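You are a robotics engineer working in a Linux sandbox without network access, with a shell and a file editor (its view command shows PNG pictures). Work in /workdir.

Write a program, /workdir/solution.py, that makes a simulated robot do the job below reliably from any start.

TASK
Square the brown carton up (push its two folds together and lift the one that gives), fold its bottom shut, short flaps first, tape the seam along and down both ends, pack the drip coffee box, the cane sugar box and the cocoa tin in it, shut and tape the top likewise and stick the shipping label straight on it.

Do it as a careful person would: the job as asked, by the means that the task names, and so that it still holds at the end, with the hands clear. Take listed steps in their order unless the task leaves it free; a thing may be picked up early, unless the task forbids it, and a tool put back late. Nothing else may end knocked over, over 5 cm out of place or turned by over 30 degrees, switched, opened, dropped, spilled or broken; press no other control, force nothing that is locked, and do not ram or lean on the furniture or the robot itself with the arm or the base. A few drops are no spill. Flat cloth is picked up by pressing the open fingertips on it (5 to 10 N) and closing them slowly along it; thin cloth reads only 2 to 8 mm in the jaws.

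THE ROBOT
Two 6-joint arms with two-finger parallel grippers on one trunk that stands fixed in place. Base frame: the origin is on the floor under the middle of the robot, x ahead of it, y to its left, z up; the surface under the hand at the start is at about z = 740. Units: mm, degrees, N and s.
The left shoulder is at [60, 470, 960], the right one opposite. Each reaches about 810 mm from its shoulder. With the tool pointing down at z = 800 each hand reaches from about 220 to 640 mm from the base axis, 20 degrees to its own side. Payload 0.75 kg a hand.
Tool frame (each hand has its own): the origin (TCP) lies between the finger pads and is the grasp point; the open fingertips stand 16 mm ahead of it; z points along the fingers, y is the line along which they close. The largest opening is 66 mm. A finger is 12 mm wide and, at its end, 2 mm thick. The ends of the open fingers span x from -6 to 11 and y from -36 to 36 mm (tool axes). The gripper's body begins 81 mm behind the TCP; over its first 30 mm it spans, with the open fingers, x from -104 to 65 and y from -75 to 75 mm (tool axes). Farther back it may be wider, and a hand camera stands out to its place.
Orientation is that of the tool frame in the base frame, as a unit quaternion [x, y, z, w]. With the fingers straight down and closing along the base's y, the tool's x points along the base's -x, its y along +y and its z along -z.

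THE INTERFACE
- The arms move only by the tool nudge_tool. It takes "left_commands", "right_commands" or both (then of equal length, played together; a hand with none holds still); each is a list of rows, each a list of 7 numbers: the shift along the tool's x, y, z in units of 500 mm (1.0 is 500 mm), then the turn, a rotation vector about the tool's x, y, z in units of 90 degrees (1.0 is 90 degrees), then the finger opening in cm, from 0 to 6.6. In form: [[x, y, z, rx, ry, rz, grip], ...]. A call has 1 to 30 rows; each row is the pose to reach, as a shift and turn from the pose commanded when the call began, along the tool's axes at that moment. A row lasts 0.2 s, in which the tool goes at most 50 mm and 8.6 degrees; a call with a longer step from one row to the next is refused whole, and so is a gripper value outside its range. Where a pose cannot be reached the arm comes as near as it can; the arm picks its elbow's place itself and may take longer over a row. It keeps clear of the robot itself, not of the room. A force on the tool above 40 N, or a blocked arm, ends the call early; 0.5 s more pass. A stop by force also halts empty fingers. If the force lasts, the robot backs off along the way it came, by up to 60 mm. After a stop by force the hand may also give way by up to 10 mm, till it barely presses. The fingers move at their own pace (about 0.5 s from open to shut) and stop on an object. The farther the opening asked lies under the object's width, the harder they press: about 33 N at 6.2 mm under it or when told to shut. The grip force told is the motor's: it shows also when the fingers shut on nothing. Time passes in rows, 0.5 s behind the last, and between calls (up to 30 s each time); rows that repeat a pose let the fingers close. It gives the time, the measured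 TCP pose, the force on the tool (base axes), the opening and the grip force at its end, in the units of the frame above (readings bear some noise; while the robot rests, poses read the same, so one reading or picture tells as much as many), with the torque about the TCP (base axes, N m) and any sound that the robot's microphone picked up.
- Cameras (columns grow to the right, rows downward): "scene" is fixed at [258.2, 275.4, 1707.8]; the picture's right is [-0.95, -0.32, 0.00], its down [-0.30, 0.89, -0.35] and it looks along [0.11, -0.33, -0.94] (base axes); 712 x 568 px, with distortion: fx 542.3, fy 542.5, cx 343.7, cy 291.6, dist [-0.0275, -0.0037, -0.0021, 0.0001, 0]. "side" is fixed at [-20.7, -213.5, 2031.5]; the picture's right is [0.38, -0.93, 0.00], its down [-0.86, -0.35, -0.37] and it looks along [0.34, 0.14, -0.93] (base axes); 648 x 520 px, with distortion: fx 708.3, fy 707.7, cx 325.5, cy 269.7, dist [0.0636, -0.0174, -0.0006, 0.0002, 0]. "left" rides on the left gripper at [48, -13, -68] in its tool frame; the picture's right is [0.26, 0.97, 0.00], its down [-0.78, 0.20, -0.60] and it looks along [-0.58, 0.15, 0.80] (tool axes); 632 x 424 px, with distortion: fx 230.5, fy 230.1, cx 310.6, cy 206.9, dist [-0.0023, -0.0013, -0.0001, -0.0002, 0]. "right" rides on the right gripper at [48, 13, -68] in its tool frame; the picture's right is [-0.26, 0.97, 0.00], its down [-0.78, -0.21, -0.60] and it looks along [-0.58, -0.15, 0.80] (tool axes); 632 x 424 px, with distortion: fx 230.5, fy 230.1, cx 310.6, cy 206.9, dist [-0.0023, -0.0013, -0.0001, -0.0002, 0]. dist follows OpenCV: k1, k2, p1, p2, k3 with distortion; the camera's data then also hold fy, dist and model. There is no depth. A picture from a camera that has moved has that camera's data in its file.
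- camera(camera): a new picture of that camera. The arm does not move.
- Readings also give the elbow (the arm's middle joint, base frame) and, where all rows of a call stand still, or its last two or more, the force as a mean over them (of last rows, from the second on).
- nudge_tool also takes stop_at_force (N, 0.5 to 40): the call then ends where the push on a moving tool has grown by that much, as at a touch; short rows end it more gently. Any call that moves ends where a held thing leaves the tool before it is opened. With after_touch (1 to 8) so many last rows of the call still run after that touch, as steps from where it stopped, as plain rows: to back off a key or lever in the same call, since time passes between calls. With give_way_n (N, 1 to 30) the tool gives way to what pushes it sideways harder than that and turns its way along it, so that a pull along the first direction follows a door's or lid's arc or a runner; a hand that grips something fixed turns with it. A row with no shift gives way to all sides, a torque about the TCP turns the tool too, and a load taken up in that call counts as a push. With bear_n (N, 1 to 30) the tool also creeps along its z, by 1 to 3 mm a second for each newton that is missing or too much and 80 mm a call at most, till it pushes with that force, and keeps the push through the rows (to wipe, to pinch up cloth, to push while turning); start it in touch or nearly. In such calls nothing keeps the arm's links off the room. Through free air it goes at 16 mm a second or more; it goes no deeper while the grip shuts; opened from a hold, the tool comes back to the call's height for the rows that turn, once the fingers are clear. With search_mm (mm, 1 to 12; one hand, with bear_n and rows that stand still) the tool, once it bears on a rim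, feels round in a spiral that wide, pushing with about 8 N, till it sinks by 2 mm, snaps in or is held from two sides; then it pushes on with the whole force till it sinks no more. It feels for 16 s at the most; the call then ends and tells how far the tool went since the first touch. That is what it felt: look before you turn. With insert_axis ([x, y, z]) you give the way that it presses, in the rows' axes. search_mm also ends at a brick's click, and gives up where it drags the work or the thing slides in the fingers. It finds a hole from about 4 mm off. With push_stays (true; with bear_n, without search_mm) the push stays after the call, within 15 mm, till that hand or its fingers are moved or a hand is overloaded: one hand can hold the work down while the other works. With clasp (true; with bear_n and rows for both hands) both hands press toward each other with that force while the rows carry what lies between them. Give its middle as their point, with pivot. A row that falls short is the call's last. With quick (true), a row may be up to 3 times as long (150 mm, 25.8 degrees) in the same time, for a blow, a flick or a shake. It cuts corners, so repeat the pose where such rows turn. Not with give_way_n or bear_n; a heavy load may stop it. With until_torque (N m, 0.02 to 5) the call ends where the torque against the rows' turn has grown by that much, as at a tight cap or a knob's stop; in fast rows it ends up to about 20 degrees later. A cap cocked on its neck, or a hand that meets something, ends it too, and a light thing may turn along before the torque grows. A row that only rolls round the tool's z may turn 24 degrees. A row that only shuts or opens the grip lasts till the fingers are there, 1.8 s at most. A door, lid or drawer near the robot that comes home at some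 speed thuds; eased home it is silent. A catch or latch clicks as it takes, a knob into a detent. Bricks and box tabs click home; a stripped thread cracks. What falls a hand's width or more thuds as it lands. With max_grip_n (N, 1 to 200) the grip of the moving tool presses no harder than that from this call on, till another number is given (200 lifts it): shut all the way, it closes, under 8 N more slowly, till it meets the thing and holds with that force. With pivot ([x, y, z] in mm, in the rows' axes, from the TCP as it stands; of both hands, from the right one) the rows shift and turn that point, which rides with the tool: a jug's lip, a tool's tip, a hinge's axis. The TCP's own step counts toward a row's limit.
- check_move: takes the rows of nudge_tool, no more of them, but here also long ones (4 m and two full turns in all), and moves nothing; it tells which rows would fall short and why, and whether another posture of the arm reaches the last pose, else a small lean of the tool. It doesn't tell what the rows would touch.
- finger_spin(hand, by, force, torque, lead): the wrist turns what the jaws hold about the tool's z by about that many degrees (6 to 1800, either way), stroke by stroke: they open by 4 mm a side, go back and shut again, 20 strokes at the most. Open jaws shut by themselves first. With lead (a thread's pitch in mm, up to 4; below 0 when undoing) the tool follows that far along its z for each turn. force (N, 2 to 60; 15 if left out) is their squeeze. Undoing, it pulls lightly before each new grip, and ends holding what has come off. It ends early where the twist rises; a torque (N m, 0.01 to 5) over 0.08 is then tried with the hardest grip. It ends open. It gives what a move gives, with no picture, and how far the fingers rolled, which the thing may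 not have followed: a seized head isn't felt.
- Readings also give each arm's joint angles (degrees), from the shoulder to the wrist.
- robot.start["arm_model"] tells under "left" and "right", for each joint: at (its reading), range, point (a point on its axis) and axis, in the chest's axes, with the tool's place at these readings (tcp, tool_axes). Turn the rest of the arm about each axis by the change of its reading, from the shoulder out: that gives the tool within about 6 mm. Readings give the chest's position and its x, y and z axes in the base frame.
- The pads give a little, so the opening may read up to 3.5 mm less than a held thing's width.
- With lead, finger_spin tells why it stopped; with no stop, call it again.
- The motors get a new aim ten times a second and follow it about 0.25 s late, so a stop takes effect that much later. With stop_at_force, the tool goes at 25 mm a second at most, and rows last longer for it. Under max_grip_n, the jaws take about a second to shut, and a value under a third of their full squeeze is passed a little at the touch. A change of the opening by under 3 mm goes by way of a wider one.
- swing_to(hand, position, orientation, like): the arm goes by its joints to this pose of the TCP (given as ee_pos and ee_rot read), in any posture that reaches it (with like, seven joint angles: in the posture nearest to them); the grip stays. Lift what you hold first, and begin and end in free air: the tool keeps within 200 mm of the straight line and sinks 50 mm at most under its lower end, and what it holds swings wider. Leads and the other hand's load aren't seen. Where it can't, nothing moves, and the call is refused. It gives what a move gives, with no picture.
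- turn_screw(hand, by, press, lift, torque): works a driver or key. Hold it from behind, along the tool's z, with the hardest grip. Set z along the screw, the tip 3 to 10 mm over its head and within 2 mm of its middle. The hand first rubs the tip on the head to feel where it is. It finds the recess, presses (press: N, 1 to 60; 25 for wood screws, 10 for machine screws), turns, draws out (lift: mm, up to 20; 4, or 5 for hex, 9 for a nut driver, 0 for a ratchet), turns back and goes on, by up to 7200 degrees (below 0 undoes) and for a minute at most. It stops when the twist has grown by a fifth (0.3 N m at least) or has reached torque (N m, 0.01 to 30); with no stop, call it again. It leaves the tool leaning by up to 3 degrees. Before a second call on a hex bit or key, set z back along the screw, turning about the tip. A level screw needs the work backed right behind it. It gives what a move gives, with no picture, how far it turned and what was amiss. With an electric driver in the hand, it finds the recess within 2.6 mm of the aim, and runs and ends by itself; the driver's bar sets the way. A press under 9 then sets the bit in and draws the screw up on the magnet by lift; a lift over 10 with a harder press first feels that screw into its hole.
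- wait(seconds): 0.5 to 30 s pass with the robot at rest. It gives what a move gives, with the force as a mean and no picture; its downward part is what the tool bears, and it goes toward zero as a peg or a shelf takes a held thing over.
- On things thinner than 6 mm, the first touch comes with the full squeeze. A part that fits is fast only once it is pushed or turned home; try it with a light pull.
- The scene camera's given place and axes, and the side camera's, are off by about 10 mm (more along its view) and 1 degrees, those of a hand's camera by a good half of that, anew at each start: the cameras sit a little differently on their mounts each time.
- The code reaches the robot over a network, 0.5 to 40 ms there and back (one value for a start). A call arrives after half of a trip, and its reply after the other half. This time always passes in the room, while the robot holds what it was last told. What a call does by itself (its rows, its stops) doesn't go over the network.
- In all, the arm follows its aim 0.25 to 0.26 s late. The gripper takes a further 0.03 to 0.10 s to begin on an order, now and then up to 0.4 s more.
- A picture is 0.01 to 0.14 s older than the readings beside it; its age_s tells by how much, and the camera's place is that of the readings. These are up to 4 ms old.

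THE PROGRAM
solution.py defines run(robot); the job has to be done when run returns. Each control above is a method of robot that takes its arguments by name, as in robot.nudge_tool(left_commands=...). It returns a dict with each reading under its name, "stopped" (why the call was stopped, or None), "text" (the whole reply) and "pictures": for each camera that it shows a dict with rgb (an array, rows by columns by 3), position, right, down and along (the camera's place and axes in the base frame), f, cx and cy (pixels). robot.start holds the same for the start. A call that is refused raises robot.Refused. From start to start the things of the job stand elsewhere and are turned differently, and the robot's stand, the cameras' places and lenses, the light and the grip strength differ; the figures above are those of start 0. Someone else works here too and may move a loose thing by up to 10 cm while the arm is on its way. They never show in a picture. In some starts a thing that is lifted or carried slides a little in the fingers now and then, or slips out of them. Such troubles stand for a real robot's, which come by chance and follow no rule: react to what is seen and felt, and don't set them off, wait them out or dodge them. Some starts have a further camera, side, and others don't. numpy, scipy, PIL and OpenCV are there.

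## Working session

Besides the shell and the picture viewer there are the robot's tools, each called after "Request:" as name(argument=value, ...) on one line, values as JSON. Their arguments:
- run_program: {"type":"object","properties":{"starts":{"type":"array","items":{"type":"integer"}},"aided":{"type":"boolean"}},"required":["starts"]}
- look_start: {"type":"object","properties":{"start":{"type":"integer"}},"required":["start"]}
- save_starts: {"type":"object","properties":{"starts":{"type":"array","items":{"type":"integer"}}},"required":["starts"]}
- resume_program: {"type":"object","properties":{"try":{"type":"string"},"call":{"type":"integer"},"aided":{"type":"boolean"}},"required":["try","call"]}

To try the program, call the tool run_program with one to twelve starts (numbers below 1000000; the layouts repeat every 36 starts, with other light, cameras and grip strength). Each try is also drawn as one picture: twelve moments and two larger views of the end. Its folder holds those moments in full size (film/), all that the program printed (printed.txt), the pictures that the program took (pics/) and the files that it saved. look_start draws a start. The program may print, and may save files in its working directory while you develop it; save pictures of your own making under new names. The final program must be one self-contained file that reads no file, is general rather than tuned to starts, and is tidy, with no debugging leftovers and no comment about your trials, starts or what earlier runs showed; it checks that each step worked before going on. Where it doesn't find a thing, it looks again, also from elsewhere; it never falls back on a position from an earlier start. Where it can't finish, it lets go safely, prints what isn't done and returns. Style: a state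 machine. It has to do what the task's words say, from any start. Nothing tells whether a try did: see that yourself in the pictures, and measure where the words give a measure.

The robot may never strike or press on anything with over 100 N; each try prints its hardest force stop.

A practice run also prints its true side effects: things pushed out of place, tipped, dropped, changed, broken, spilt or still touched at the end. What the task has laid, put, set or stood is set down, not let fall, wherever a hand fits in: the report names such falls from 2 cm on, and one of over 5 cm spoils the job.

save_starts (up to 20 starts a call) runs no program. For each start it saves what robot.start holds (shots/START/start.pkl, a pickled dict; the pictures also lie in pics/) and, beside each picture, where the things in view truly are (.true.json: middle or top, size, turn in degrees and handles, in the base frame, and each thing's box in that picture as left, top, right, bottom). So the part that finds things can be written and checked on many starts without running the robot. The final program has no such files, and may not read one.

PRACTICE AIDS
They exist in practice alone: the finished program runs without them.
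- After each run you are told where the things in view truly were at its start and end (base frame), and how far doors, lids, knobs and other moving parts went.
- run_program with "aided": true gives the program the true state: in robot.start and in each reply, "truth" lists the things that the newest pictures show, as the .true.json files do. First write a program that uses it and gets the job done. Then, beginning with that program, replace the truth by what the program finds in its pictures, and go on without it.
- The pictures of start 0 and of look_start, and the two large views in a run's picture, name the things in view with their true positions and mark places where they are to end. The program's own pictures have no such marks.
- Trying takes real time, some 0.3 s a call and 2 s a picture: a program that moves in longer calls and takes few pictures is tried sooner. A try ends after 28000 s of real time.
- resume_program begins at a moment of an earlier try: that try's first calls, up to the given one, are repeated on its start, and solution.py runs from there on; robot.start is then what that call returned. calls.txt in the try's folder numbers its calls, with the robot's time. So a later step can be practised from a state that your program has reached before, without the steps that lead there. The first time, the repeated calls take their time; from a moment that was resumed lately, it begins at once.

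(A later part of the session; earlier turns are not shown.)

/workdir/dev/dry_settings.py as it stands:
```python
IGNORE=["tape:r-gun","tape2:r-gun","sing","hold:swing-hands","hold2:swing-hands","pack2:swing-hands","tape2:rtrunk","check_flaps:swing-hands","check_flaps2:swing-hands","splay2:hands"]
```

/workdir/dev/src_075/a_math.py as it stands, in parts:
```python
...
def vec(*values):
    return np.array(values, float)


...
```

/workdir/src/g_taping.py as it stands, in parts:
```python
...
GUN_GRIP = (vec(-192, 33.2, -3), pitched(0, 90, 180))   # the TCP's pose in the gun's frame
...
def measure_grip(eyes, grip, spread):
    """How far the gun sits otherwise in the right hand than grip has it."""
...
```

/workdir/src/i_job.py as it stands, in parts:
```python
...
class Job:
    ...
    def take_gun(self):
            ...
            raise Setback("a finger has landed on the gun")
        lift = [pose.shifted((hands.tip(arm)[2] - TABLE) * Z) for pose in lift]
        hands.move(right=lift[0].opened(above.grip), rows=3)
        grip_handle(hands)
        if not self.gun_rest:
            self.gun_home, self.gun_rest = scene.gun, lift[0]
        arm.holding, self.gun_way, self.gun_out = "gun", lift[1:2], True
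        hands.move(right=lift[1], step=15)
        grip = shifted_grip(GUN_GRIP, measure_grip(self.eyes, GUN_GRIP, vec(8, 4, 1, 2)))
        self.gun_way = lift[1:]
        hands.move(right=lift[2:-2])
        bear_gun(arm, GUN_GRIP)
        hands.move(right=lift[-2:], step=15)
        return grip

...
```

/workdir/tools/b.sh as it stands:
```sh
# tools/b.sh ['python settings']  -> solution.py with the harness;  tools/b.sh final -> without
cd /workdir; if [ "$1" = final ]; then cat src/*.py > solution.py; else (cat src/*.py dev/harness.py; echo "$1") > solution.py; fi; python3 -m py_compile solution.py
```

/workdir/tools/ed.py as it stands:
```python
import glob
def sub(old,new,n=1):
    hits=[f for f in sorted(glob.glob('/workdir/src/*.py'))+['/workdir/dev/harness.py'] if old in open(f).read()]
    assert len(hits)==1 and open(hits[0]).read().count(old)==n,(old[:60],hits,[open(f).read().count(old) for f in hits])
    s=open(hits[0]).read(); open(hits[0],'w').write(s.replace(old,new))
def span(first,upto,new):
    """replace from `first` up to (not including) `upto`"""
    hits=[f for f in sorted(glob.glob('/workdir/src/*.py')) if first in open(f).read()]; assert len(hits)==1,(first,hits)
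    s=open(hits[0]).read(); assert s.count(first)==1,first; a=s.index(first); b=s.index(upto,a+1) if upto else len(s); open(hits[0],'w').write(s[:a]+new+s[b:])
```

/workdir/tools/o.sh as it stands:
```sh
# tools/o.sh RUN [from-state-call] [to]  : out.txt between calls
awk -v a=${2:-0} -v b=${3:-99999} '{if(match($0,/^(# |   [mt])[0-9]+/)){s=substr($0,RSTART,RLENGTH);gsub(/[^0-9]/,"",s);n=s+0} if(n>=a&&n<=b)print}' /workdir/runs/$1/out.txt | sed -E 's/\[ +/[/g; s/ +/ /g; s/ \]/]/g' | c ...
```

```bash
cd /workdir && python3 - <<'E'
exec(open('/workdir/tools/ed.py').read())
sub("measure_grip(self.eyes, GUN_GRIP, vec(8, 4, 1, 2)))","measure_grip(self.eyes, GUN_GRIP, vec(8, 4, 1, 2)) * (1, 1, 0, 0))")
E
tools/b.sh && cp -r src dev/src_076 && python3 tools/dry.py 3 | tail -3
```

```text
   shut2:ltrunk=-4 stick_label2:hands=-11
   clear_table left cocoa tin to [320. 415.   0.] spare 129
   clear_table left drip coffee box to [340. 325.   0.] spare 44
```

```bash
cd /workdir && W=150 tools/o.sh 075_start61 141 175 | grep -v '^ m' | head -30; cat src/e_eyes.py | sed -n 1,144p
```

```text
# 141 stand_up t=199 real=341
 find [146, 151] card q 0.85 [376.8 -45.2 -84.7 89.9] 0.1s
 enter 151 left room 5 option [0] [43 15 135 -28 -42 -34]
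 enter 153 right room 12 option [0] [14 33 99 66 86 -85]
 find [156] card q 0.79 [339.3 38.2 -83.3 89.9] 0.1s
!! stand_up: the carton has been moved
# 161 find_carton t=228 real=396
 find [164, 167] card q 0.32 [431.4 -37.7 5.2] 0.2s
 find [164, 167] card q 0.84 [377.4 -45.1 -84.9 89.7] 0.1s
 find [164, 167] card q 0.83 [377.1 -43.5 -84.6 89.2] 0.1s
 find [164, 167] card q 0.48 [333.1 -49.8 -86.5 2.3 -18.2 -7.3 -5.2 1.9 0.4 0. -3.9 0.2] 0.4s
# 167 stand_up t=234 real=409
 find [169, 171] card q 0.83 [377.1 -43.5 -84.6 89.2] 0.1s
 enter 171 left room 5 option [0] [43 15 135 -28 -42 -34]
 enter 173 right room 12 option [0] [14 34 98 66 86 -85]
 find [176] card q 0.94 [341.4 36.7 -83.7 89.2] 0.0s
# ----------------------------------------------------------------------------------------------- looking

# A view: the hand's heading from the arm's own plane, its pitch and its roll.
VIEWS = [(0, 72, 0), (28, 55, 0), (-28, 58, 0), (0, 90, 0), (35, 80, 0), (-15, 42, 0)]
SEAM_VIEWS = [((0, 58, 0), (55, 58, 0)), ((-22, 45, 0), (72, 48, 0)), ((22, 68, 0), (40, 42, 0))]   # left, right
CALIBRATION_VIEWS = [(0, 75, 0), (35, 45, 55), (-35, 50, -60), (10, 90, -140), (25, 75, 110), (0, 55, 150),
                     (20, 35, -90), (60, 50, 0), (-20, 60, 70), (45, 70, -30), (-45, 80, 0)]

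# The edges of an open finger in the hand camera's view: where each begins, its way, and the steps along it.
FINGER_EDGES = [((-0.9, 32.5, 15.7), (-.36, .1, -1), range(3, 56, 4)), ((-0.9, 32.5, 15.7), (1, 0, 0), range(3, 8)),
                ((8.6, 34.8, 15.7), (.21, .42, -1), range(3, 43, 3))]


def camera_mount(picture, tool, brightest):
    """How a hand's camera sits on its mount, from where it shows the fingers: they are dark in every picture."""
    triples = np.array([[np.add(start, np.multiply(way, step)), np.add(start, np.multiply(way, step + 1)), (3, 38, 0)]
                        for start, way, steps in FINGER_EDGES for step in steps])
    points, ahead, within = (tool.p + np.vstack([triples, triples * (1, -1, 1)]) @ tool.R.T).transpose(1, 0, 2)
    prior = np.diag(MOUNT_SPREAD ** -2)

    def settle(nudge):
        for reach in (32, 24, 16, 12, 8, 4, 3, 3):
            pixels = picture.project(points, nudge)
            normals = (picture.project(ahead, nudge) - pixels)[:, ::-1] * (1, -1)
            outward = np.sign(((pixels - picture.project(within, nudge)) * normals).sum(1))
            normals *= (outward / np.hypot(*normals.T))[:, None]
            offsets = np.arange(-reach, reach, 0.25)
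            profile = read_off(brightest, pixels[:, None] + normals[:, None] * offsets[:, None])
            rise = (profile[:, 6:] - profile[:, :-6]) * (profile[:, :-6] < 100)
            error, found = offsets[rise.argmax(1) + 3], rise.max(1) > 10
            jacobian = np.array([((picture.project(points, nudge + step) - pixels) * normals).sum(1) / 0.1
                                 for step in 0.1 * np.eye(6)]).T
            weighted = jacobian.T * found / ((reach / 5) ** 2 + error ** 2)
            nudge = nudge + np.linalg.solve(weighted @ jacobian + prior, weighted @ error - prior @ nudge)
        return (found / (1 + error ** 4)).mean(), nudge

    starts = (np.r_[tool.R @ shift, NONE] for shift in cuboid(*[(0, -8, 8)] * 3))
    agreement, nudge = max(map(settle, starts), key=lambda result: result[0])
    if agreement < 0.7:
        raise Setback("the fingers were not made out")
    return (nudge.reshape(2, 3) @ tool.R).ravel()


class Eyes:
    """Takes pictures, calibrates the arms by them and finds things."""

    def __init__(self, hands):
        self.hands = hands
        self.slack = LOOSE_CAMERA_SLACK
        self.cells = cuboid(range(200, 700, 10), range(0, 500, 10), (TABLE,))
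        self.bare = np.zeros(len(self.cells), bool)

    def shoot(self, camera):
        shot = self.hands.robot.camera(camera=camera)["pictures"][camera]
        left, _, right = np.linalg.svd(np.column_stack([shot["right"], shot["down"], shot["along"]]))
        return shot, vec(*shot["position"]), left @ right

    def overview(self, camera="scene"):
        return Picture(*self.shoot(camera), LOOSE_CAMERA_SLACK)

    def snap(self, arm):
        """A picture from a hand's camera, where it now is; it also adds to the map of the bare table."""
        self.hands.wait(0.5)
        shot, p, R = self.shoot(arm.name)
        picture = Picture(shot, *self.hands.corrected(arm, p, R), self.slack)
        picture.remounted(self.hands.where(arm).R, arm.mount)
        if self.slack is CAMERA_SLACK:
            self.bare |= picture.sample(picture.plain & (picture.strength < .08), self.cells)
        return picture

    def viewpoint(self, arm, target, distance, view):
        """A posture from which the camera sees the target clear of the fingers, as near to the view as may be."""
        swing, pitch, roll = view
        for lower, farther in itertools.product((0, 12, 24, 36), (1, .85, 1.2)):
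            R = pitched(heading_of(target - arm.shoulder) + swing * arm.sign, pitch - lower, roll * arm.sign)
            camera = target - R @ unit(vec(-.26, -.06 * arm.sign, .96)) * distance * farther
            pose = Pose(camera - R @ vec(48, 13 * arm.sign, -68), R, OPEN, NONE)
            for q in sorted(arm.postures(pose), key=lambda q: abs(q[3])):
                if ((q > LOWEST + 8).all() and (q < HIGHEST - 8).all() and abs(q[0] - 20) < 70 and abs(q[3]) < 125
                        and arm.spare_reach(pose) > 12 and self.hands.clearance(arm, q) > 35):
                    return q
        return None

    def look(self, arm, target, distance, view):
        q = self.viewpoint(arm, target, distance, view)
        if q is None:
            return None
        if abs(q - arm.q).max() > 0.5:
            self.hands.travel(arm, q)
        if arm.goal.grip < OPEN:
            self.hands.grip(arm, OPEN)
        return self.snap(arm)

    def locate(self, what, seek, target, distance, arms, enough=0.8):
        """Look from view after view till seek(pictures) gives a good sighting. The first views aim at the target,
        later ones at what was glimpsed or around it, and the fixed cameras help with where to aim."""
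        best = Sighting(None, None, 0, None)
        for k, view in enumerate(VIEWS):
            if k == 2 and best.quality < 0.4:
                fixed = [name for name in self.hands.robot.start["pictures"] if name not in ("left", "right")]
                glimpses = [seek([self.overview(name)]) for name in fixed]
                best = best_of([best, *(glimpse._replace(quality=min(glimpse.quality, .45)) for glimpse in glimpses)])
            aim = vec(*best.x[:2], target[2]) if best.quality > 0.3 else target + (k > 1) * 110 * toward(90 * k)
            pictures = [picture for arm in arms if (picture := self.look(arm, aim, distance, view))]
            if pictures:
                best = best_of([best, seek(pictures)])
            if best.quality > max(enough - 0.06 * k, 0.55):
                return best
        raise Setback(f"the {what} was not found")

    def calibrate(self, flat):
        """Find both cameras' mounts from the fingers, then the joints' offsets from many views of the flat carton."""
        hands, pictures, effects, mounts = self.hands, [], [], []
        for index, arm in enumerate(hands.arms):
            own = []
            for view in CALIBRATION_VIEWS:
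                picture = self.look(arm, vec(*flat[:2], TABLE), 360, view)
                if picture and fit(FLAT_CARTON, flat, [picture]).quality > 0.35:
                    _, R, axes, points = arm.chain(arm.q)
                    joints = np.vstack([np.radians(np.cross(axes, picture.p - points)).T, axes.T])
                    effects.append(np.kron(np.eye(2)[index], np.hstack([joints, np.kron(np.eye(2), R)])))
                    own.append((picture, hands.where(arm)))
                if len(own) == 6:
                    break
            hands.rest(arm)
            if len(own) < 4:
                raise Setback("the flat carton was seen too seldom")
            mounts.append(camera_mount(*own[0], np.max([picture.value for picture, _ in own], axis=0)))
            pictures += [picture.remounted(tool.R, mounts[-1]) for picture, tool in own]
        effect, spread = np.vstack(effects), np.diag(np.tile(ARM_SPREAD, 2) ** 2)
        slack = np.tile(CAMERA_SLACK, len(pictures))
        covariance = effect @ spread @ effect.T + np.diag(slack ** 2)
        sighting = fit(FLAT_CARTON, flat, pictures, covariance)
        errors = spread @ effect.T @ np.linalg.solve(covariance, sighting.nudges.ravel())
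        unexplained = (sighting.nudges.ravel() - effect @ errors) / slack
        if sighting.quality < 0.3 or unexplained.std() > 1.3:
            raise Setback("the views of the flat carton disagree")
        for arm, mount, error in zip(hands.arms, mounts, errors.reshape(2, 12)):
            arm.zero, arm.mount, arm.q = error[:6], mount + error[6:], arm.q + error[:6]
            arm.goal = arm.pose_at(arm.q, arm.goal.grip)
        self.slack = CAMERA_SLACK
        return sighting
```

Request:
run_program(starts=[144,145,146,147,149,151,152,153,155,156,157,158], aided=true)

```text
start 144: the program ran to its end; ended at 958 s after 651 calls; force stops 0; side effects: none; picture: runs/076_start144/film.png
truly, at the start (base frame, mm): brown carton middle [402.0, -126.0, 742.0], turned -89.0 degrees; drip coffee box middle [382.0, 290.0, 761.0], turned -33.0 degrees; brown carton inside top [357.0, -126.0, 818.0], turned -89.0 degrees; cane sugar box middle [322.0, 65.0, 755.0], turned 114.0 degrees; cocoa tin middle [432.0, 86.0, 760.0], turned 63.0 degrees; shipping label middle [509.0, 271.0, 815.0], turned -101.0 degrees; brown carton left bottom flap middle [316.0, -97.0, 748.0], turned to 0.0 degrees (shut 90.0, open 0.0); brown carton front bottom flap middle [313.0, -127.0, 742.0], turned to 0.0 degrees (shut 90.0, open 0.0); brown carton left wall middle [401.0, -95.0, 748.0], turned to 2.0 degrees (shut 90.0, open 0.0); brown carton back bottom flap middle [316.0, -277.0, 751.0], turned to 0.0 degrees (shut 90.0, open 0.0); brown carton back wall middle [404.0, -275.0, 751.0], turned to 178.0 degrees (shut 90.0, open 0.0); brown carton left top flap middle [486.0, -94.0, 748.0], turned to 0.0 degrees (shut 90.0, open 0.0); brown carton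 front top flap middle [490.0, -124.0, 742.0], turned to 0.0 degrees (shut 90.0, open 0.0); label feeder middle [541.0, 265.0, 777.0], turned -101.0 degrees; brown carton back top flap middle [493.0, -274.0, 751.0], turned to 0.0 degrees (shut 90.0, open 0.0)
truly, at the end (base frame, mm): brown carton middle [435.0, 29.0, 792.0], turned -50.0 degrees; drip coffee box middle [348.0, 14.0, 768.0], turned -50.0 degrees; brown carton inside top [376.0, -20.0, 748.0], turned -50.0 degrees; cane sugar box middle [348.0, 14.0, 804.0], turned 130.0 degrees; cocoa tin middle [407.0, -60.0, 767.0], turned 77.0 degrees; shipping label middle [404.0, 5.0, 845.0], turned -141.0 degrees
truly, parts that move: brown carton left bottom flap turns from 90 (shut) to 0 (open) degrees: 0 at the start, 0 to 125.4 on the way, 89.7 at the end; brown carton front bottom flap turns from 90 (shut) to 0 (open) degrees: 0 at the start, 0 to 90.3 on the way, 90 at the end; brown carton left wall turns from 90 (shut) to 0 (open) degrees: 2 at the start, 2 to 135 on the way, 90 at the end; brown carton back bottom flap turns from 90 (shut) to 0 (open) degrees: 0 at the start, -1.5 to 90.3 on the way, 89.9 at the end; brown carton back wall turns from 90 (shut) to 0 (open) degrees: 178 at the start, 45 to 178 on the way, 90 at the end; brown carton left top flap turns from 90 (shut) to 0 (open) degrees: 0 at the start, -53.3 to 104.3 on the way, 89.9 at the end; brown carton front top flap turns from 90 (shut) to 0 (open) degrees: 0 at the start, -51.4 to 90.3 on the way, 90.2 at the end; brown carton back top flap turns from 90 (shut) to 0 (open) degrees: 0 at the start, -45.5 to 90.3 on the way, 89.7 at the end
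clear_table: stopped in row 9 (left hand): the held thing left the tool; the commanded pose is now the measured one
clear_table: stopped in row 9 (left hand): the held thing left the tool; the commanded pose is now the measured one
[ WARN:0@947.990] global loadsave.cpp:1063 imwrite_ Unsupported depth image for selected encoder is fallbacked to CV_8U.

start 145: the program ran to its end; ended at 1032 s after 696 calls; force stops 0; side effects: none; picture: runs/076_start145/film.png
truly, at the start (base frame, mm): brown carton middle [383.0, -119.0, 742.0], turned -92.0 degrees; drip coffee box middle [377.0, 73.0, 761.0], turned -2.0 degrees; brown carton inside top [338.0, -117.0, 818.0], turned -92.0 degrees; cane sugar box middle [350.0, 178.0, 755.0], turned 51.0 degrees; cocoa tin middle [530.0, 62.0, 760.0], turned -170.0 degrees; shipping label middle [468.0, 226.0, 815.0], turned -78.0 degrees; brown carton left bottom flap middle [299.0, -86.0, 748.0], turned to 0.0 degrees (shut 90.0, open 0.0); brown carton front bottom flap middle [294.0, -116.0, 742.0], turned to 0.0 degrees (shut 90.0, open 0.0); brown carton left wall middle [383.0, -89.0, 748.0], turned to 2.0 degrees (shut 90.0, open 0.0); brown carton back bottom flap middle [289.0, -266.0, 751.0], turned to 0.0 degrees (shut 90.0, open 0.0); brown carton left top flap middle [468.0, -91.0, 748.0], turned to 0.0 degrees (shut 90.0, open 0.0); brown carton back wall middle [378.0, -269.0, 751.0], turned to 178.0 degrees (shut 90.0, open 0.0); brown carton front top flap middle [471.0, -121.0, 742.0], turned to 0.0 degrees (shut 90.0, open 0.0); label feeder middle [500.0, 233.0, 777.0], turned -78.0 degrees; brown carton back top flap middle [467.0, -271.0, 751.0], turned to 0.0 degrees (shut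 90.0, open 0.0)
truly, at the end (base frame, mm): brown carton middle [446.0, 25.0, 792.0], turned -51.0 degrees; drip coffee box middle [359.0, 9.0, 768.0], turned -51.0 degrees; brown carton inside top [387.0, -24.0, 748.0], turned -51.0 degrees; cane sugar box middle [355.0, 9.0, 804.0], turned -49.0 degrees; cocoa tin middle [418.0, -64.0, 767.0], turned 178.0 degrees; shipping label middle [420.0, 6.0, 845.0], turned -139.0 degrees
truly, parts that move: brown carton left bottom flap turns from 90 (shut) to 0 (open) degrees: 0 at the start, 0 to 124 on the way, 89.7 at the end; brown carton front bottom flap turns from 90 (shut) to 0 (open) degrees: 0 at the start, 0 to 90.3 on the way, 90 at the end; brown carton left wall turns from 90 (shut) to 0 (open) degrees: 2 at the start, 2 to 135 on the way, 89.9 at the end; brown carton back bottom flap turns from 90 (shut) to 0 (open) degrees: 0 at the start, 0 to 90.3 on the way, 90 at the end; brown carton left top flap turns from 90 (shut) to 0 (open) degrees: 0 at the start, -53.3 to 104.3 on the way, 89.9 at the end; brown carton back wall turns from 90 (shut) to 0 (open) degrees: 178 at the start, 45 to 178 on the way, 90.1 at the end; brown carton front top flap turns from 90 (shut) to 0 (open) degrees: 0 at the start, -48.6 to 90.3 on the way, 90.3 at the end; brown carton back top flap turns from 90 (shut) to 0 (open) degrees: 0 at the start, -45.7 to 90.3 on the way, 89.7 at the end
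[ WARN:0@1022.656] global loadsave.cpp:1063 imwrite_ Unsupported depth image for selected encoder is fallbacked to CV_8U.
pack: stopped in row 8 (left hand): the held thing left the tool; the commanded pose is now the measured one
pack: stopped in row 16 (left hand): the held thing left the tool; the commanded pose is now the measured one

start 146: the program ran to its end; ended at 994 s after 648 calls; force stops 0; side effects: none; picture: runs/076_start146/film.png
truly, at the start (base frame, mm): brown carton middle [352.0, -162.0, 742.0], turned -93.0 degrees; drip coffee box middle [336.0, 79.0, 761.0], turned -176.0 degrees; brown carton inside top [308.0, -160.0, 818.0], turned -93.0 degrees; cane sugar box middle [337.0, 180.0, 755.0], turned -135.0 degrees; cocoa tin middle [437.0, 17.0, 760.0], turned 91.0 degrees; shipping label middle [542.0, 52.0, 815.0], turned -88.0 degrees; brown carton back wall middle [345.0, -312.0, 751.0], turned to 178.0 degrees (shut 90.0, open 0.0); brown carton left wall middle [354.0, -132.0, 748.0], turned to 2.0 degrees (shut 90.0, open 0.0); brown carton back top flap middle [434.0, -316.0, 751.0], turned to 0.0 degrees (shut 90.0, open 0.0); brown carton front top flap middle [441.0, -166.0, 742.0], turned to 0.0 degrees (shut 90.0, open 0.0); brown carton left top flap middle [438.0, -136.0, 748.0], turned to 0.0 degrees (shut 90.0, open 0.0); brown carton back bottom flap middle [257.0, -308.0, 751.0], turned to 0.0 degrees (shut 90.0, open 0.0); brown carton front bottom flap middle [263.0, -158.0, 742.0], turned to 0.0 degrees (shut 90.0, open 0.0); brown carton left bottom flap middle [269.0, -128.0, 748.0], turned to 0.0 degrees (shut 90.0, open 0.0); leaflet middle [717.0, -243.0, 873.0], turned -95.0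 degrees; label feeder middle [575.0, 53.0, 777.0], turned -88.0 degrees
truly, at the end (base frame, mm): brown carton middle [440.0, 26.0, 792.0], turned -52.0 degrees; drip coffee box middle [356.0, 10.0, 768.0], turned 129.0 degrees; brown carton inside top [380.0, -22.0, 748.0], turned -52.0 degrees; cane sugar box middle [353.0, 10.0, 804.0], turned -51.0 degrees; cocoa tin middle [416.0, -62.0, 767.0], turned 45.0 degrees; shipping label middle [414.0, 4.0, 845.0], turned -140.0 degrees
truly, parts that move: brown carton back wall turns from 90 (shut) to 0 (open) degrees: 178 at the start, 45 to 178 on the way, 90.2 at the end; brown carton left wall turns from 90 (shut) to 0 (open) degrees: 2 at the start, 2 to 135 on the way, 89.8 at the end; brown carton back top flap turns from 90 (shut) to 0 (open) degrees: 0 at the start, -46.5 to 90.3 on the way, 89.6 at the end; brown carton front top flap turns from 90 (shut) to 0 (open) degrees: 0 at the start, -50.5 to 90.3 on the way, 90.3 at the end; brown carton left top flap turns from 90 (shut) to 0 (open) degrees: 0 at the start, -51.7 to 104.3 on the way, 89.9 at the end; brown carton back bottom flap turns from 90 (shut) to 0 (open) degrees: 0 at the start, -1.5 to 90.3 on the way, 89.9 at the end; brown carton front bottom flap turns from 90 (shut) to 0 (open) degrees: 0 at the start, 0 to 90.3 on the way, 90 at the end; brown carton left bottom flap turns from 90 (shut) to 0 (open) degrees: 0 at the start, 0 to 121.9 on the way, 89.7 at the end
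[ WARN:0@993.522] global loadsave.cpp:1063 imwrite_ Unsupported depth image for selected encoder is fallbacked to CV_8U.

start 147: the program ran to its end; ended at 922 s after 624 calls; force stops 0; side effects: none; picture: runs/076_start147/film.png
truly, at the start (base frame, mm): brown carton middle [441.0, -59.0, 742.0], turned -90.0 degrees; drip coffee box middle [526.0, 113.0, 761.0], turned -25.0 degrees; brown carton inside top [397.0, -58.0, 818.0], turned -90.0 degrees; cane sugar box middle [487.0, 302.0, 755.0], turned 103.0 degrees; cocoa tin middle [353.0, 168.0, 760.0], turned -48.0 degrees; shipping label middle [609.0, 292.0, 815.0], turned -106.0 degrees; brown carton left bottom flap middle [357.0, -28.0, 748.0], turned to 0.0 degrees (shut 90.0, open 0.0); brown carton front bottom flap middle [353.0, -58.0, 742.0], turned to 0.0 degrees (shut 90.0, open 0.0); brown carton back bottom flap middle [352.0, -208.0, 751.0], turned to 0.0 degrees (shut 90.0, open 0.0); brown carton left wall middle [441.0, -28.0, 748.0], turned to 2.0 degrees (shut 90.0, open 0.0); label feeder middle [640.0, 282.0, 777.0], turned -106.0 degrees; brown carton left top flap middle [526.0, -29.0, 748.0], turned to 0.0 degrees (shut 90.0, open 0.0); brown carton back wall middle [441.0, -208.0, 751.0], turned to 178.0 degrees (shut 90.0, open 0.0); brown carton front top flap middle [530.0, -59.0, 742.0], turned to 0.0 degrees (shut 90.0, open 0.0); brown carton back top flap middle [530.0, -209.0, 751.0], turned to 0.0 degrees (shut 90.0, open 0.0)
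truly, at the end (base frame, mm): brown carton middle [438.0, 29.0, 792.0], turned -50.0 degrees; drip coffee box middle [349.0, 15.0, 768.0], turned -49.0 degrees; brown carton inside top [380.0, -20.0, 748.0], turned -50.0 degrees; cane sugar box middle [349.0, 18.0, 804.0], turned -53.0 degrees; shipping label middle [405.0, 6.0, 845.0], turned -140.0 degrees
truly, parts that move: brown carton left bottom flap turns from 90 (shut) to 0 (open) degrees: 0 at the start, 0 to 124.3 on the way, 89.7 at the end; brown carton front bottom flap turns from 90 (shut) to 0 (open) degrees: 0 at the start, 0 to 90.3 on the way, 90 at the end; brown carton back bottom flap turns from 90 (shut) to 0 (open) degrees: 0 at the start, 0 to 90.3 on the way, 89.9 at the end; brown carton left wall turns from 90 (shut) to 0 (open) degrees: 2 at the start, 2 to 135 on the way, 89.9 at the end; brown carton left top flap turns from 90 (shut) to 0 (open) degrees: 0 at the start, -53.3 to 104.3 on the way, 90 at the end; brown carton back wall turns from 90 (shut) to 0 (open) degrees: 178 at the start, 45 to 178 on the way, 90.1 at the end; brown carton front top flap turns from 90 (shut) to 0 (open) degrees: 0 at the start, -52 to 90.3 on the way, 90.3 at the end; brown carton back top flap turns from 90 (shut) to 0 (open) degrees: 0 at the start, -48.7 to 90.3 on the way, 89.7 at the end
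[ WARN:0@906.811] global loadsave.cpp:1063 imwrite_ Unsupported depth image for selected encoder is fallbacked to CV_8U.

start 149: the program ran to its end; ended at 980 s after 653 calls; force stops 0; side effects: none; picture: runs/076_start149/film.png
truly, at the start (base frame, mm): brown carton middle [369.0, -113.0, 742.0], turned -99.0 degrees; drip coffee box middle [415.0, 275.0, 761.0], turned 12.0 degrees; brown carton inside top [325.0, -106.0, 818.0], turned -99.0 degrees; cane sugar box middle [421.0, 144.0, 755.0], turned 179.0 degrees; cocoa tin middle [583.0, -57.0, 760.0], turned -129.0 degrees; shipping label middle [559.0, 182.0, 815.0], turned -78.0 degrees; brown carton left wall middle [374.0, -84.0, 748.0], turned to 2.0 degrees (shut 90.0, open 0.0); brown carton left bottom flap middle [290.0, -70.0, 748.0], turned to 0.0 degrees (shut 90.0, open 0.0); brown carton front bottom flap middle [281.0, -99.0, 742.0], turned to 0.0 degrees (shut 90.0, open 0.0); brown carton left top flap middle [458.0, -97.0, 748.0], turned to 0.0 degrees (shut 90.0, open 0.0); brown carton front top flap middle [457.0, -128.0, 742.0], turned to 0.0 degrees (shut 90.0, open 0.0); brown carton back wall middle [345.0, -261.0, 751.0], turned to 178.0 degrees (shut 90.0, open 0.0); label feeder middle [591.0, 189.0, 777.0], turned -78.0 degrees; brown carton back bottom flap middle [257.0, -247.0, 751.0], turned to 0.0 degrees (shut 90.0, open 0.0); brown carton back top flap middle [432.0, -276.0, 751.0], turned to 0.0 degrees (shut 90.0, open 0.0)
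truly, at the end (base frame, mm): brown carton middle [431.0, 32.0, 792.0], turned -49.0 degrees; drip coffee box middle [341.0, 14.0, 768.0], turned 132.0 degrees; cane sugar box middle [342.0, 13.0, 804.0], turned 132.0 degrees; cocoa tin middle [407.0, -60.0, 767.0], turned -135.0 degrees; shipping label middle [403.0, 7.0, 845.0], turned -136.0 degrees
truly, parts that move: brown carton left wall turns from 90 (shut) to 0 (open) degrees: 2 at the start, 2 to 135 on the way, 89.9 at the end; brown carton left bottom flap turns from 90 (shut) to 0 (open) degrees: 0 at the start, 0 to 121.7 on the way, 89.7 at the end; brown carton front bottom flap turns from 90 (shut) to 0 (open) degrees: 0 at the start, 0 to 90.3 on the way, 90 at the end; brown carton left top flap turns from 90 (shut) to 0 (open) degrees: 0 at the start, -52.1 to 104.3 on the way, 90 at the end; brown carton front top flap turns from 90 (shut) to 0 (open) degrees: 0 at the start, -48.9 to 90.3 on the way, 90.3 at the end; brown carton back wall turns from 90 (shut) to 0 (open) degrees: 178 at the start, 45 to 178 on the way, 90.1 at the end; brown carton back bottom flap turns from 90 (shut) to 0 (open) degrees: 0 at the start, -1.4 to 90.3 on the way, 89.9 at the end; brown carton back top flap turns from 90 (shut) to 0 (open) degrees: 0 at the start, -45.6 to 90.3 on the way, 89.6 at the end
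[ WARN:0@994.778] global loadsave.cpp:1063 imwrite_ Unsupported depth image for selected encoder is fallbacked to CV_8U.

start 151: the program ran to its end; ended at 592 s after 436 calls; force stops 8, the hardest at 40 N; side effects: none; picture: runs/076_start151/film.png
truly, at the start (base frame, mm): brown carton middle [510.0, -111.0, 742.0], turned -101.0 degrees; drip coffee box middle [345.0, 76.0, 761.0], turned -62.0 degrees; brown carton inside top [467.0, -102.0, 818.0], turned -101.0 degrees; cane sugar box middle [452.0, 177.0, 755.0], turned 109.0 degrees; cocoa tin middle [465.0, 59.0, 760.0], turned -104.0 degrees; shipping label middle [548.0, 175.0, 815.0], turned -88.0 degrees; brown carton back bottom flap middle [395.0, -241.0, 751.0], turned to 0.0 degrees (shut 90.0, open 0.0); brown carton right bottom flap middle [393.0, -271.0, 744.0], turned to -0.0 degrees (shut 90.0, open 0.0); brown carton front bottom flap middle [423.0, -94.0, 742.0], turned to 0.0 degrees (shut 90.0, open 0.0); brown carton back wall middle [482.0, -258.0, 751.0], turned to 178.0 degrees (shut 90.0, open 0.0); brown carton left bottom flap middle [433.0, -65.0, 748.0], turned to 0.0 degrees (shut 90.0, open 0.0); brown carton left wall middle [516.0, -81.0, 748.0], turned to 2.0 degrees (shut 90.0, open 0.0); brown carton back top flap middle [569.0, -275.0, 751.0], turned to 0.0 degrees (shut 90.0, open 0.0); brown carton front top flap middle [598.0, -127.0, 742.0], turned to 0.0 degrees (shut 90.0, open 0.0); brown carton left top flap middle [599.0, -97.0, 748.0], turned to 0.0 degrees (shut 90.0, open 0.0); red tape gun middle [526.0, -522.0, 769.0], turned 14.0 degrees
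truly, at the end (base frame, mm): brown carton middle [432.0, -190.0, 866.0], turned -107.0 degrees; drip coffee box middle [339.0, 354.0, 761.0], turned 2.0 degrees; brown carton inside top [505.0, -213.0, 911.0], turned -107.0 degrees; cane sugar box middle [496.0, 356.0, 755.0], turned 172.0 degrees; cocoa tin middle [339.0, 264.0, 760.0], turned -24.0 degrees; shipping label middle [548.0, 175.0, 815.0], turned -88.0 degrees; brown carton right bottom flap middle [485.0, -282.0, 913.0], turned to 90.0 degrees (shut 90.0, open 0.0); brown carton front bottom flap middle [469.0, -202.0, 917.0], turned to 90.3 degrees (shut 90.0, open 0.0); brown carton back bottom flap middle [540.0, -231.0, 917.0], turned to 90.2 degrees (shut 90.0, open 0.0); brown carton right wall middle [472.0, -318.0, 866.0], turned to 87.4 degrees (shut 90.0, open 0.0); brown carton left bottom flap middle [524.0, -150.0, 913.0], turned to 90.0 degrees (shut 90.0, open 0.0); brown carton back wall middle [577.0, -243.0, 866.0], turned to 92.6 degrees (shut 90.0, open 0.0); red tape gun middle [316.0, -205.0, 789.0], turned -126.0 degrees; brown carton left wall middle [537.0, -114.0, 866.0], turned to 87.4 degrees (shut 90.0, open 0.0); brown carton right top flap middle [472.0, -318.0, 782.0], turned to -0.0 degrees (shut 90.0, open 0.0); brown carton front top flap middle [431.0, -190.0, 778.0], turned to -1.5 degrees (shut 90.0, open 0.0)
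truly, parts that move: brown carton back bottom flap turns from 90 (shut) to 0 (open) degrees: 0 at the start, -1.4 to 90.3 on the way, 90.2 at the end; brown carton right bottom flap turns from 90 (shut) to 0 (open) degrees: -0 at the start, -0 to 101.1 on the way, 90 at the end; brown carton front bottom flap turns from 90 (shut) to 0 (open) degrees: 0 at the start, 0 to 90.4 on the way, 90.3 at the end; brown carton back wall turns from 90 (shut) to 0 (open) degrees: 178 at the start, 45 to 178 on the way, 92.6 at the end; brown carton left bottom flap turns from 90 (shut) to 0 (open) degrees: 0 at the start, 0 to 124.8 on the way, 90 at the end; brown carton left wall turns from 90 (shut) to 0 (open) degrees: 2 at the start, 2 to 135 on the way, 87.4 at the end; brown carton back top flap turns from 90 (shut) to 0 (open) degrees: 0 at the start, 0 to 1.5 on the way, 1.1 at the end; brown carton front top flap turns from 90 (shut) to 0 (open) degrees: 0 at the start, -1.5 to 1.4 on the way, -1.5 at the end
learing the hands: a place is out of the right arm's reach
clearing the hands: a place is out of the right arm's reach
check_gun: stopped (right hand): the force on the tool passed its limit at 40 N (the readings are from after the stop); the commanded pose is now the measured one
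clearing the hands: a place is out of the right arm's reach
clearing the hands: a place is out of the right arm's reach
check_gun: stopped (right hand): the force on the tool passed its limit at 40 N (the readings are from after the stop); the commanded pose is now the measured one
clearing the hands: a place is out of the right arm's reach
clearing the hands: a place is out of the right arm's reach
check_gun: stopped (right hand): the force on the tool passed its limit at 40 N (the readings are from after the stop); the commanded pose is now the measured one
clearing the hands: a place is out of the right arm's reach
clearing the hands: a place is out of the right arm's reach
check_tape: stopped (right hand): the force on the tool passed its limit at 40 N (the readings are from after the stop); the commanded pose is now the measured one
clearing the hands: a place is out of the right arm's reach
clearing the hands: a place is out of the right arm's reach
check_tape: stopped (right hand): the force on the tool passed its limit at 40 N (the readings are from after the stop); the commanded pose is now the measured one
clearing the hands: a place is out of the right arm's reach
clearing the hands: a place is out of the right arm's reach
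check_tape: the left arm has no room for this
clearing the hands: a place is out of the right arm's reach
clearing the hands: a place is out of the right arm's reach
check_tape: the left arm has no room for this
clearing the hands: a place is out of the right arm's reach
clearing the hands: a place is out of the right arm's reach
check_tape: the left arm has no room for this
clearing the hands: a place is out of the right arm's reach
clearing the hands: a place is out of the right arm's reach
check_tape: the left arm has no room for this
clearing the hands: a place is out of the right arm's reach
clearing the hands: a place is out of the right arm's reach
clearing the hands: a place is out of the right arm's reach
clearing the hands: a place is out of the right arm's reach
Not done: taping the bottom, packing the drip coffee box, packing the cane sugar box, packing the cocoa tin, shutting the top, taping the top, the label, putting the tape gun back

start 152: the program ran to its end; ended at 997 s after 660 calls; force stops 0; side effects: none; picture: runs/076_start152/film.png
truly, at the start (base frame, mm): brown carton middle [491.0, -139.0, 742.0], turned -128.0 degrees; drip coffee box middle [390.0, 92.0, 761.0], turned 10.0 degrees; brown carton inside top [456.0, -112.0, 818.0], turned -128.0 degrees; cane sugar box middle [467.0, 304.0, 755.0], turned -113.0 degrees; cocoa tin middle [494.0, 102.0, 760.0], turned -179.0 degrees; shipping label middle [578.0, 125.0, 815.0], turned -105.0 degrees; brown carton back bottom flap middle [329.0, -203.0, 751.0], turned to 0.0 degrees (shut 90.0, open 0.0); brown carton front bottom flap middle [421.0, -85.0, 742.0], turned to 0.0 degrees (shut 90.0, open 0.0); brown carton left bottom flap middle [442.0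, -63.0, 748.0], turned to 0.0 degrees (shut 90.0, open 0.0); brown carton right bottom flap middle [313.0, -229.0, 744.0], turned to -0.0 degrees (shut 90.0, open 0.0); brown carton back wall middle [399.0, -257.0, 751.0], turned to 178.0 degrees (shut 90.0, open 0.0); brown carton left wall middle [509.0, -115.0, 748.0], turned to 2.0 degrees (shut 90.0, open 0.0); label feeder middle [610.0, 116.0, 777.0], turned -105.0 degrees; brown carton back top flap middle [469.0, -312.0, 751.0], turned to 0.0 degrees (shut 90.0, open 0.0); brown carton left top flap middle [576.0, -168.0, 748.0], turned to 0.0 degrees (shut 90.0, open 0.0); brown carton front top flap middle [561.0, -194.0, 742.0], turned to 0.0 degrees (shut 90.0, open 0.0)
truly, at the end (base frame, mm): brown carton middle [434.0, 34.0, 792.0], turned -50.0 degrees; drip coffee box middle [344.0, 19.0, 768.0], turned -49.0 degrees; brown carton inside top [375.0, -15.0, 748.0], turned -50.0 degrees; cane sugar box middle [341.0, 22.0, 804.0], turned 130.0 degrees; cocoa tin middle [408.0, -50.0, 767.0], turned 180.0 degrees; shipping label middle [399.0, 14.0, 845.0], turned -140.0 degrees
truly, parts that move: brown carton back bottom flap turns from 90 (shut) to 0 (open) degrees: 0 at the start, -0.5 to 90.3 on the way, 89.9 at the end; brown carton front bottom flap turns from 90 (shut) to 0 (open) degrees: 0 at the start, 0 to 90.3 on the way, 90 at the end; brown carton left bottom flap turns from 90 (shut) to 0 (open) degrees: 0 at the start, 0 to 125.8 on the way, 89.7 at the end; brown carton right bottom flap turns from 90 (shut) to 0 (open) degrees: -0 at the start, -0 to 110.5 on the way, 89.7 at the end; brown carton back wall turns from 90 (shut) to 0 (open) degrees: 178 at the start, 45 to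 178 on the way, 90.2 at the end; brown carton left wall turns from 90 (shut) to 0 (open) degrees: 2 at the start, 2 to 135 on the way, 89.8 at the end; brown carton back top flap turns from 90 (shut) to 0 (open) degrees: 0 at the start, -48.4 to 90.3 on the way, 89.7 at the end; brown carton left top flap turns from 90 (shut) to 0 (open) degrees: 0 at the start, -52.5 to 104.3 on the way, 89.9 at the end
[ WARN:0@995.095] global loadsave.cpp:1063 imwrite_ Unsupported depth image for selected encoder is fallbacked to CV_8U.

start 153: the program ran to its end; ended at 1131 s after 771 calls; force stops 0; side effects: none; picture: runs/076_start153/film.png
truly, at the start (base frame, mm): drip coffee box middle [390.0, 138.0, 761.0], turned -171.0 degrees; brown carton inside top [412.0, -83.0, 818.0], turned -100.0 degrees; cane sugar box middle [378.0, 299.0, 755.0], turned -139.0 degrees; cocoa tin middle [576.0, 54.0, 760.0], turned -75.0 degrees; shipping label middle [585.0, 173.0, 815.0], turned -84.0 degrees; brown carton left bottom flap middle [377.0, -46.0, 748.0], turned to 0.0 degrees (shut 90.0, open 0.0); brown carton front bottom flap middle [368.0, -75.0, 742.0], turned to 0.0 degrees (shut 90.0, open 0.0); brown carton back bottom flap middle [341.0, -222.0, 751.0], turned to 0.0 degrees (shut 90.0, open 0.0); brown carton left wall middle [461.0, -61.0, 748.0], turned to 2.0 degrees (shut 90.0, open 0.0); brown carton right bottom flap middle [340.0, -253.0, 744.0], turned to -0.0 degrees (shut 90.0, open 0.0); brown carton back wall middle [429.0, -238.0, 751.0], turned to 178.0 degrees (shut 90.0, open 0.0); label feeder middle [618.0, 177.0, 777.0], turned -84.0 degrees; brown carton right wall middle [423.0, -268.0, 744.0], turned to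 2.0 degrees (shut 90.0, open 0.0); brown carton left top flap middle [545.0, -77.0, 748.0], turned to 0.0 degrees (shut 90.0, open 0.0); brown carton front top flap middle [543.0, -107.0, 742.0], turned to 0.0 degrees (shut 90.0, open 0.0); brown carton back top flap middle [516.0, -254.0, 751.0], turned to 0.0 degrees (shut 90.0, open 0.0)
truly, at the end (base frame, mm): brown carton middle [433.0, 31.0, 792.0], turned -49.0 degrees; drip coffee box middle [344.0, 12.0, 768.0], turned 131.0 degrees; brown carton inside top [376.0, -19.0, 748.0], turned -49.0 degrees; cane sugar box middle [339.0, 16.0, 804.0], turned -48.0 degrees; cocoa tin middle [409.0, -58.0, 767.0], turned -91.0 degrees; shipping label middle [405.0, 9.0, 845.0], turned -139.0 degrees
truly, parts that move: brown carton left bottom flap turns from 90 (shut) to 0 (open) degrees: 0 at the start, 0 to 123.1 on the way, 89.7 at the end; brown carton front bottom flap turns from 90 (shut) to 0 (open) degrees: 0 at the start, 0 to 90.3 on the way, 90 at the end; brown carton back bottom flap turns from 90 (shut) to 0 (open) degrees: 0 at the start, -1.4 to 90.3 on the way, 90 at the end; brown carton left wall turns from 90 (shut) to 0 (open) degrees: 2 at the start, 2 to 135 on the way, 89.9 at the end; brown carton right bottom flap turns from 90 (shut) to 0 (open) degrees: -0 at the start, -0 to 121.6 on the way, 89.7 at the end; brown carton back wall turns from 90 (shut) to 0 (open) degrees: 178 at the start, 45 to 178 on the way, 90.1 at the end; brown carton right wall turns from 90 (shut) to 0 (open) degrees: 2 at the start, 2 to 135 on the way, 89.9 at the end; brown carton left top flap turns from 90 (shut) to 0 (open) degrees: 0 at the start, -52.2 to 104.3 on the way, 90 at the end
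clear_table: stopped in row 11 (left hand): the held thing left the tool; the commanded pose is now the measured one
[ WARN:0@1353.182] global loadsave.cpp:1063 imwrite_ Unsupported depth image for selected encoder is fallbacked to CV_8U.

start 155: the program ran to its end; ended at 985 s after 661 calls; force stops 0; side effects: none; picture: runs/076_start155/film.png
truly, at the start (base frame, mm): brown carton middle [433.0, -197.0, 742.0], turned -90.0 degrees; drip coffee box middle [416.0, 12.0, 761.0], turned -29.0 degrees; brown carton inside top [388.0, -197.0, 818.0], turned -90.0 degrees; cane sugar box middle [358.0, 115.0, 755.0], turned 9.0 degrees; cocoa tin middle [550.0, -42.0, 760.0], turned 172.0 degrees; shipping label middle [531.0, 108.0, 815.0], turned -90.0 degrees; brown carton back wall middle [433.0, -347.0, 751.0], turned to 178.0 degrees (shut 90.0, open 0.0); brown carton back top flap middle [522.0, -347.0, 751.0], turned to 0.0 degrees (shut 90.0, open 0.0); brown carton back bottom flap middle [344.0, -347.0, 751.0], turned to 0.0 degrees (shut 90.0, open 0.0); brown carton front top flap middle [522.0, -197.0, 742.0], turned to 0.0 degrees (shut 90.0, open 0.0); brown carton left wall middle [433.0, -167.0, 748.0], turned to 2.0 degrees (shut 90.0, open 0.0); brown carton front bottom flap middle [344.0, -197.0, 742.0], turned to 0.0 degrees (shut 90.0, open 0.0); brown carton left top flap middle [518.0, -167.0, 748.0], turned to 0.0 degrees (shut 90.0, open 0.0); brown carton left bottom flap middle [348.0, -167.0, 748.0], turned to 0.0 degrees (shut 90.0, open 0.0); label feeder middle [564.0, 108.0, 777.0], turned -90.0 degrees; red tape gun middle [457.0, -608.0, 769.0], turned 10.0 degrees
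truly, at the end (base frame, mm): brown carton middle [442.0, 28.0, 792.0], turned -51.0 degrees; drip coffee box middle [355.0, 14.0, 768.0], turned -51.0 degrees; brown carton inside top [382.0, -20.0, 748.0], turned -51.0 degrees; cane sugar box middle [352.0, 15.0, 804.0], turned -51.0 degrees; cocoa tin middle [411.0, -59.0, 767.0], turned 152.0 degrees; shipping label middle [411.0, 8.0, 845.0], turned -139.0 degrees
truly, parts that move: brown carton back wall turns from 90 (shut) to 0 (open) degrees: 178 at the start, 45 to 178 on the way, 90 at the end; brown carton back top flap turns from 90 (shut) to 0 (open) degrees: 0 at the start, -47.2 to 90.3 on the way, 89.7 at the end; brown carton back bottom flap turns from 90 (shut) to 0 (open) degrees: 0 at the start, -1.4 to 90.3 on the way, 89.9 at the end; brown carton front top flap turns from 90 (shut) to 0 (open) degrees: 0 at the start, -49.3 to 90.3 on the way, 90.2 at the end; brown carton left wall turns from 90 (shut) to 0 (open) degrees: 2 at the start, 2 to 135 on the way, 90 at the end; brown carton front bottom flap turns from 90 (shut) to 0 (open) degrees: 0 at the start, 0 to 90.3 on the way, 90 at the end; brown carton left top flap turns from 90 (shut) to 0 (open) degrees: 0 at the start, -51.7 to 104.3 on the way, 89.9 at the end; brown carton left bottom flap turns from 90 (shut) to 0 (open) degrees: 0 at the start, 0 to 121.3 on the way, 89.7 at the end
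clear_table: stopped in row 9 (left hand): the held thing left the tool; the commanded pose is now the measured one
[ WARN:0@1008.686] global loadsave.cpp:1063 imwrite_ Unsupported depth image for selected encoder is fallbacked to CV_8U.

start 156: the program ran to its end; ended at 955 s after 644 calls; force stops 0; side effects: none; picture: runs/076_start156/film.png
truly, at the start (base frame, mm): brown carton middle [433.0, -47.0, 742.0], turned -90.0 degrees; drip coffee box middle [317.0, 152.0, 761.0], turned -160.0 degrees; brown carton inside top [388.0, -47.0, 818.0], turned -90.0 degrees; cane sugar box middle [403.0, 263.0, 755.0], turned -139.0 degrees; cocoa tin middle [599.0, 94.0, 760.0], turned 92.0 degrees; shipping label middle [531.0, 258.0, 815.0], turned -90.0 degrees; brown carton left bottom flap middle [348.0, -17.0, 748.0], turned to 0.0 degrees (shut 90.0, open 0.0); brown carton front bottom flap middle [344.0, -47.0, 742.0], turned to 0.0 degrees (shut 90.0, open 0.0); label feeder middle [564.0, 258.0, 777.0], turned -90.0 degrees; brown carton left wall middle [433.0, -17.0, 748.0], turned to 2.0 degrees (shut 90.0, open 0.0); brown carton back bottom flap middle [344.0, -197.0, 751.0], turned to 0.0 degrees (shut 90.0, open 0.0); brown carton back wall middle [433.0, -197.0, 751.0], turned to 178.0 degrees (shut 90.0, open 0.0); brown carton right bottom flap middle [348.0, -227.0, 744.0], turned to -0.0 degrees (shut 90.0, open 0.0); brown carton right wall middle [433.0, -227.0, 744.0], turned to 2.0 degrees (shut 90.0, open 0.0); brown carton left top flap middle [518.0, -17.0, 748.0], turned to 0.0 degrees (shut 90.0, open 0.0); brown carton front top flap middle [522.0, -47.0, 742.0], turned to 0.0 degrees (shut 90.0, open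 0.0)
truly, at the end (base frame, mm): brown carton middle [439.0, 30.0, 792.0], turned -51.0 degrees; drip coffee box middle [352.0, 13.0, 768.0], turned 130.0 degrees; brown carton inside top [379.0, -19.0, 748.0], turned -51.0 degrees; cane sugar box middle [351.0, 13.0, 804.0], turned 129.0 degrees; cocoa tin middle [411.0, -60.0, 767.0], turned 63.0 degrees; shipping label middle [407.0, 5.0, 845.0], turned -141.0 degrees; red tape gun middle [456.0, -449.0, 769.0], turned 17.0 degrees
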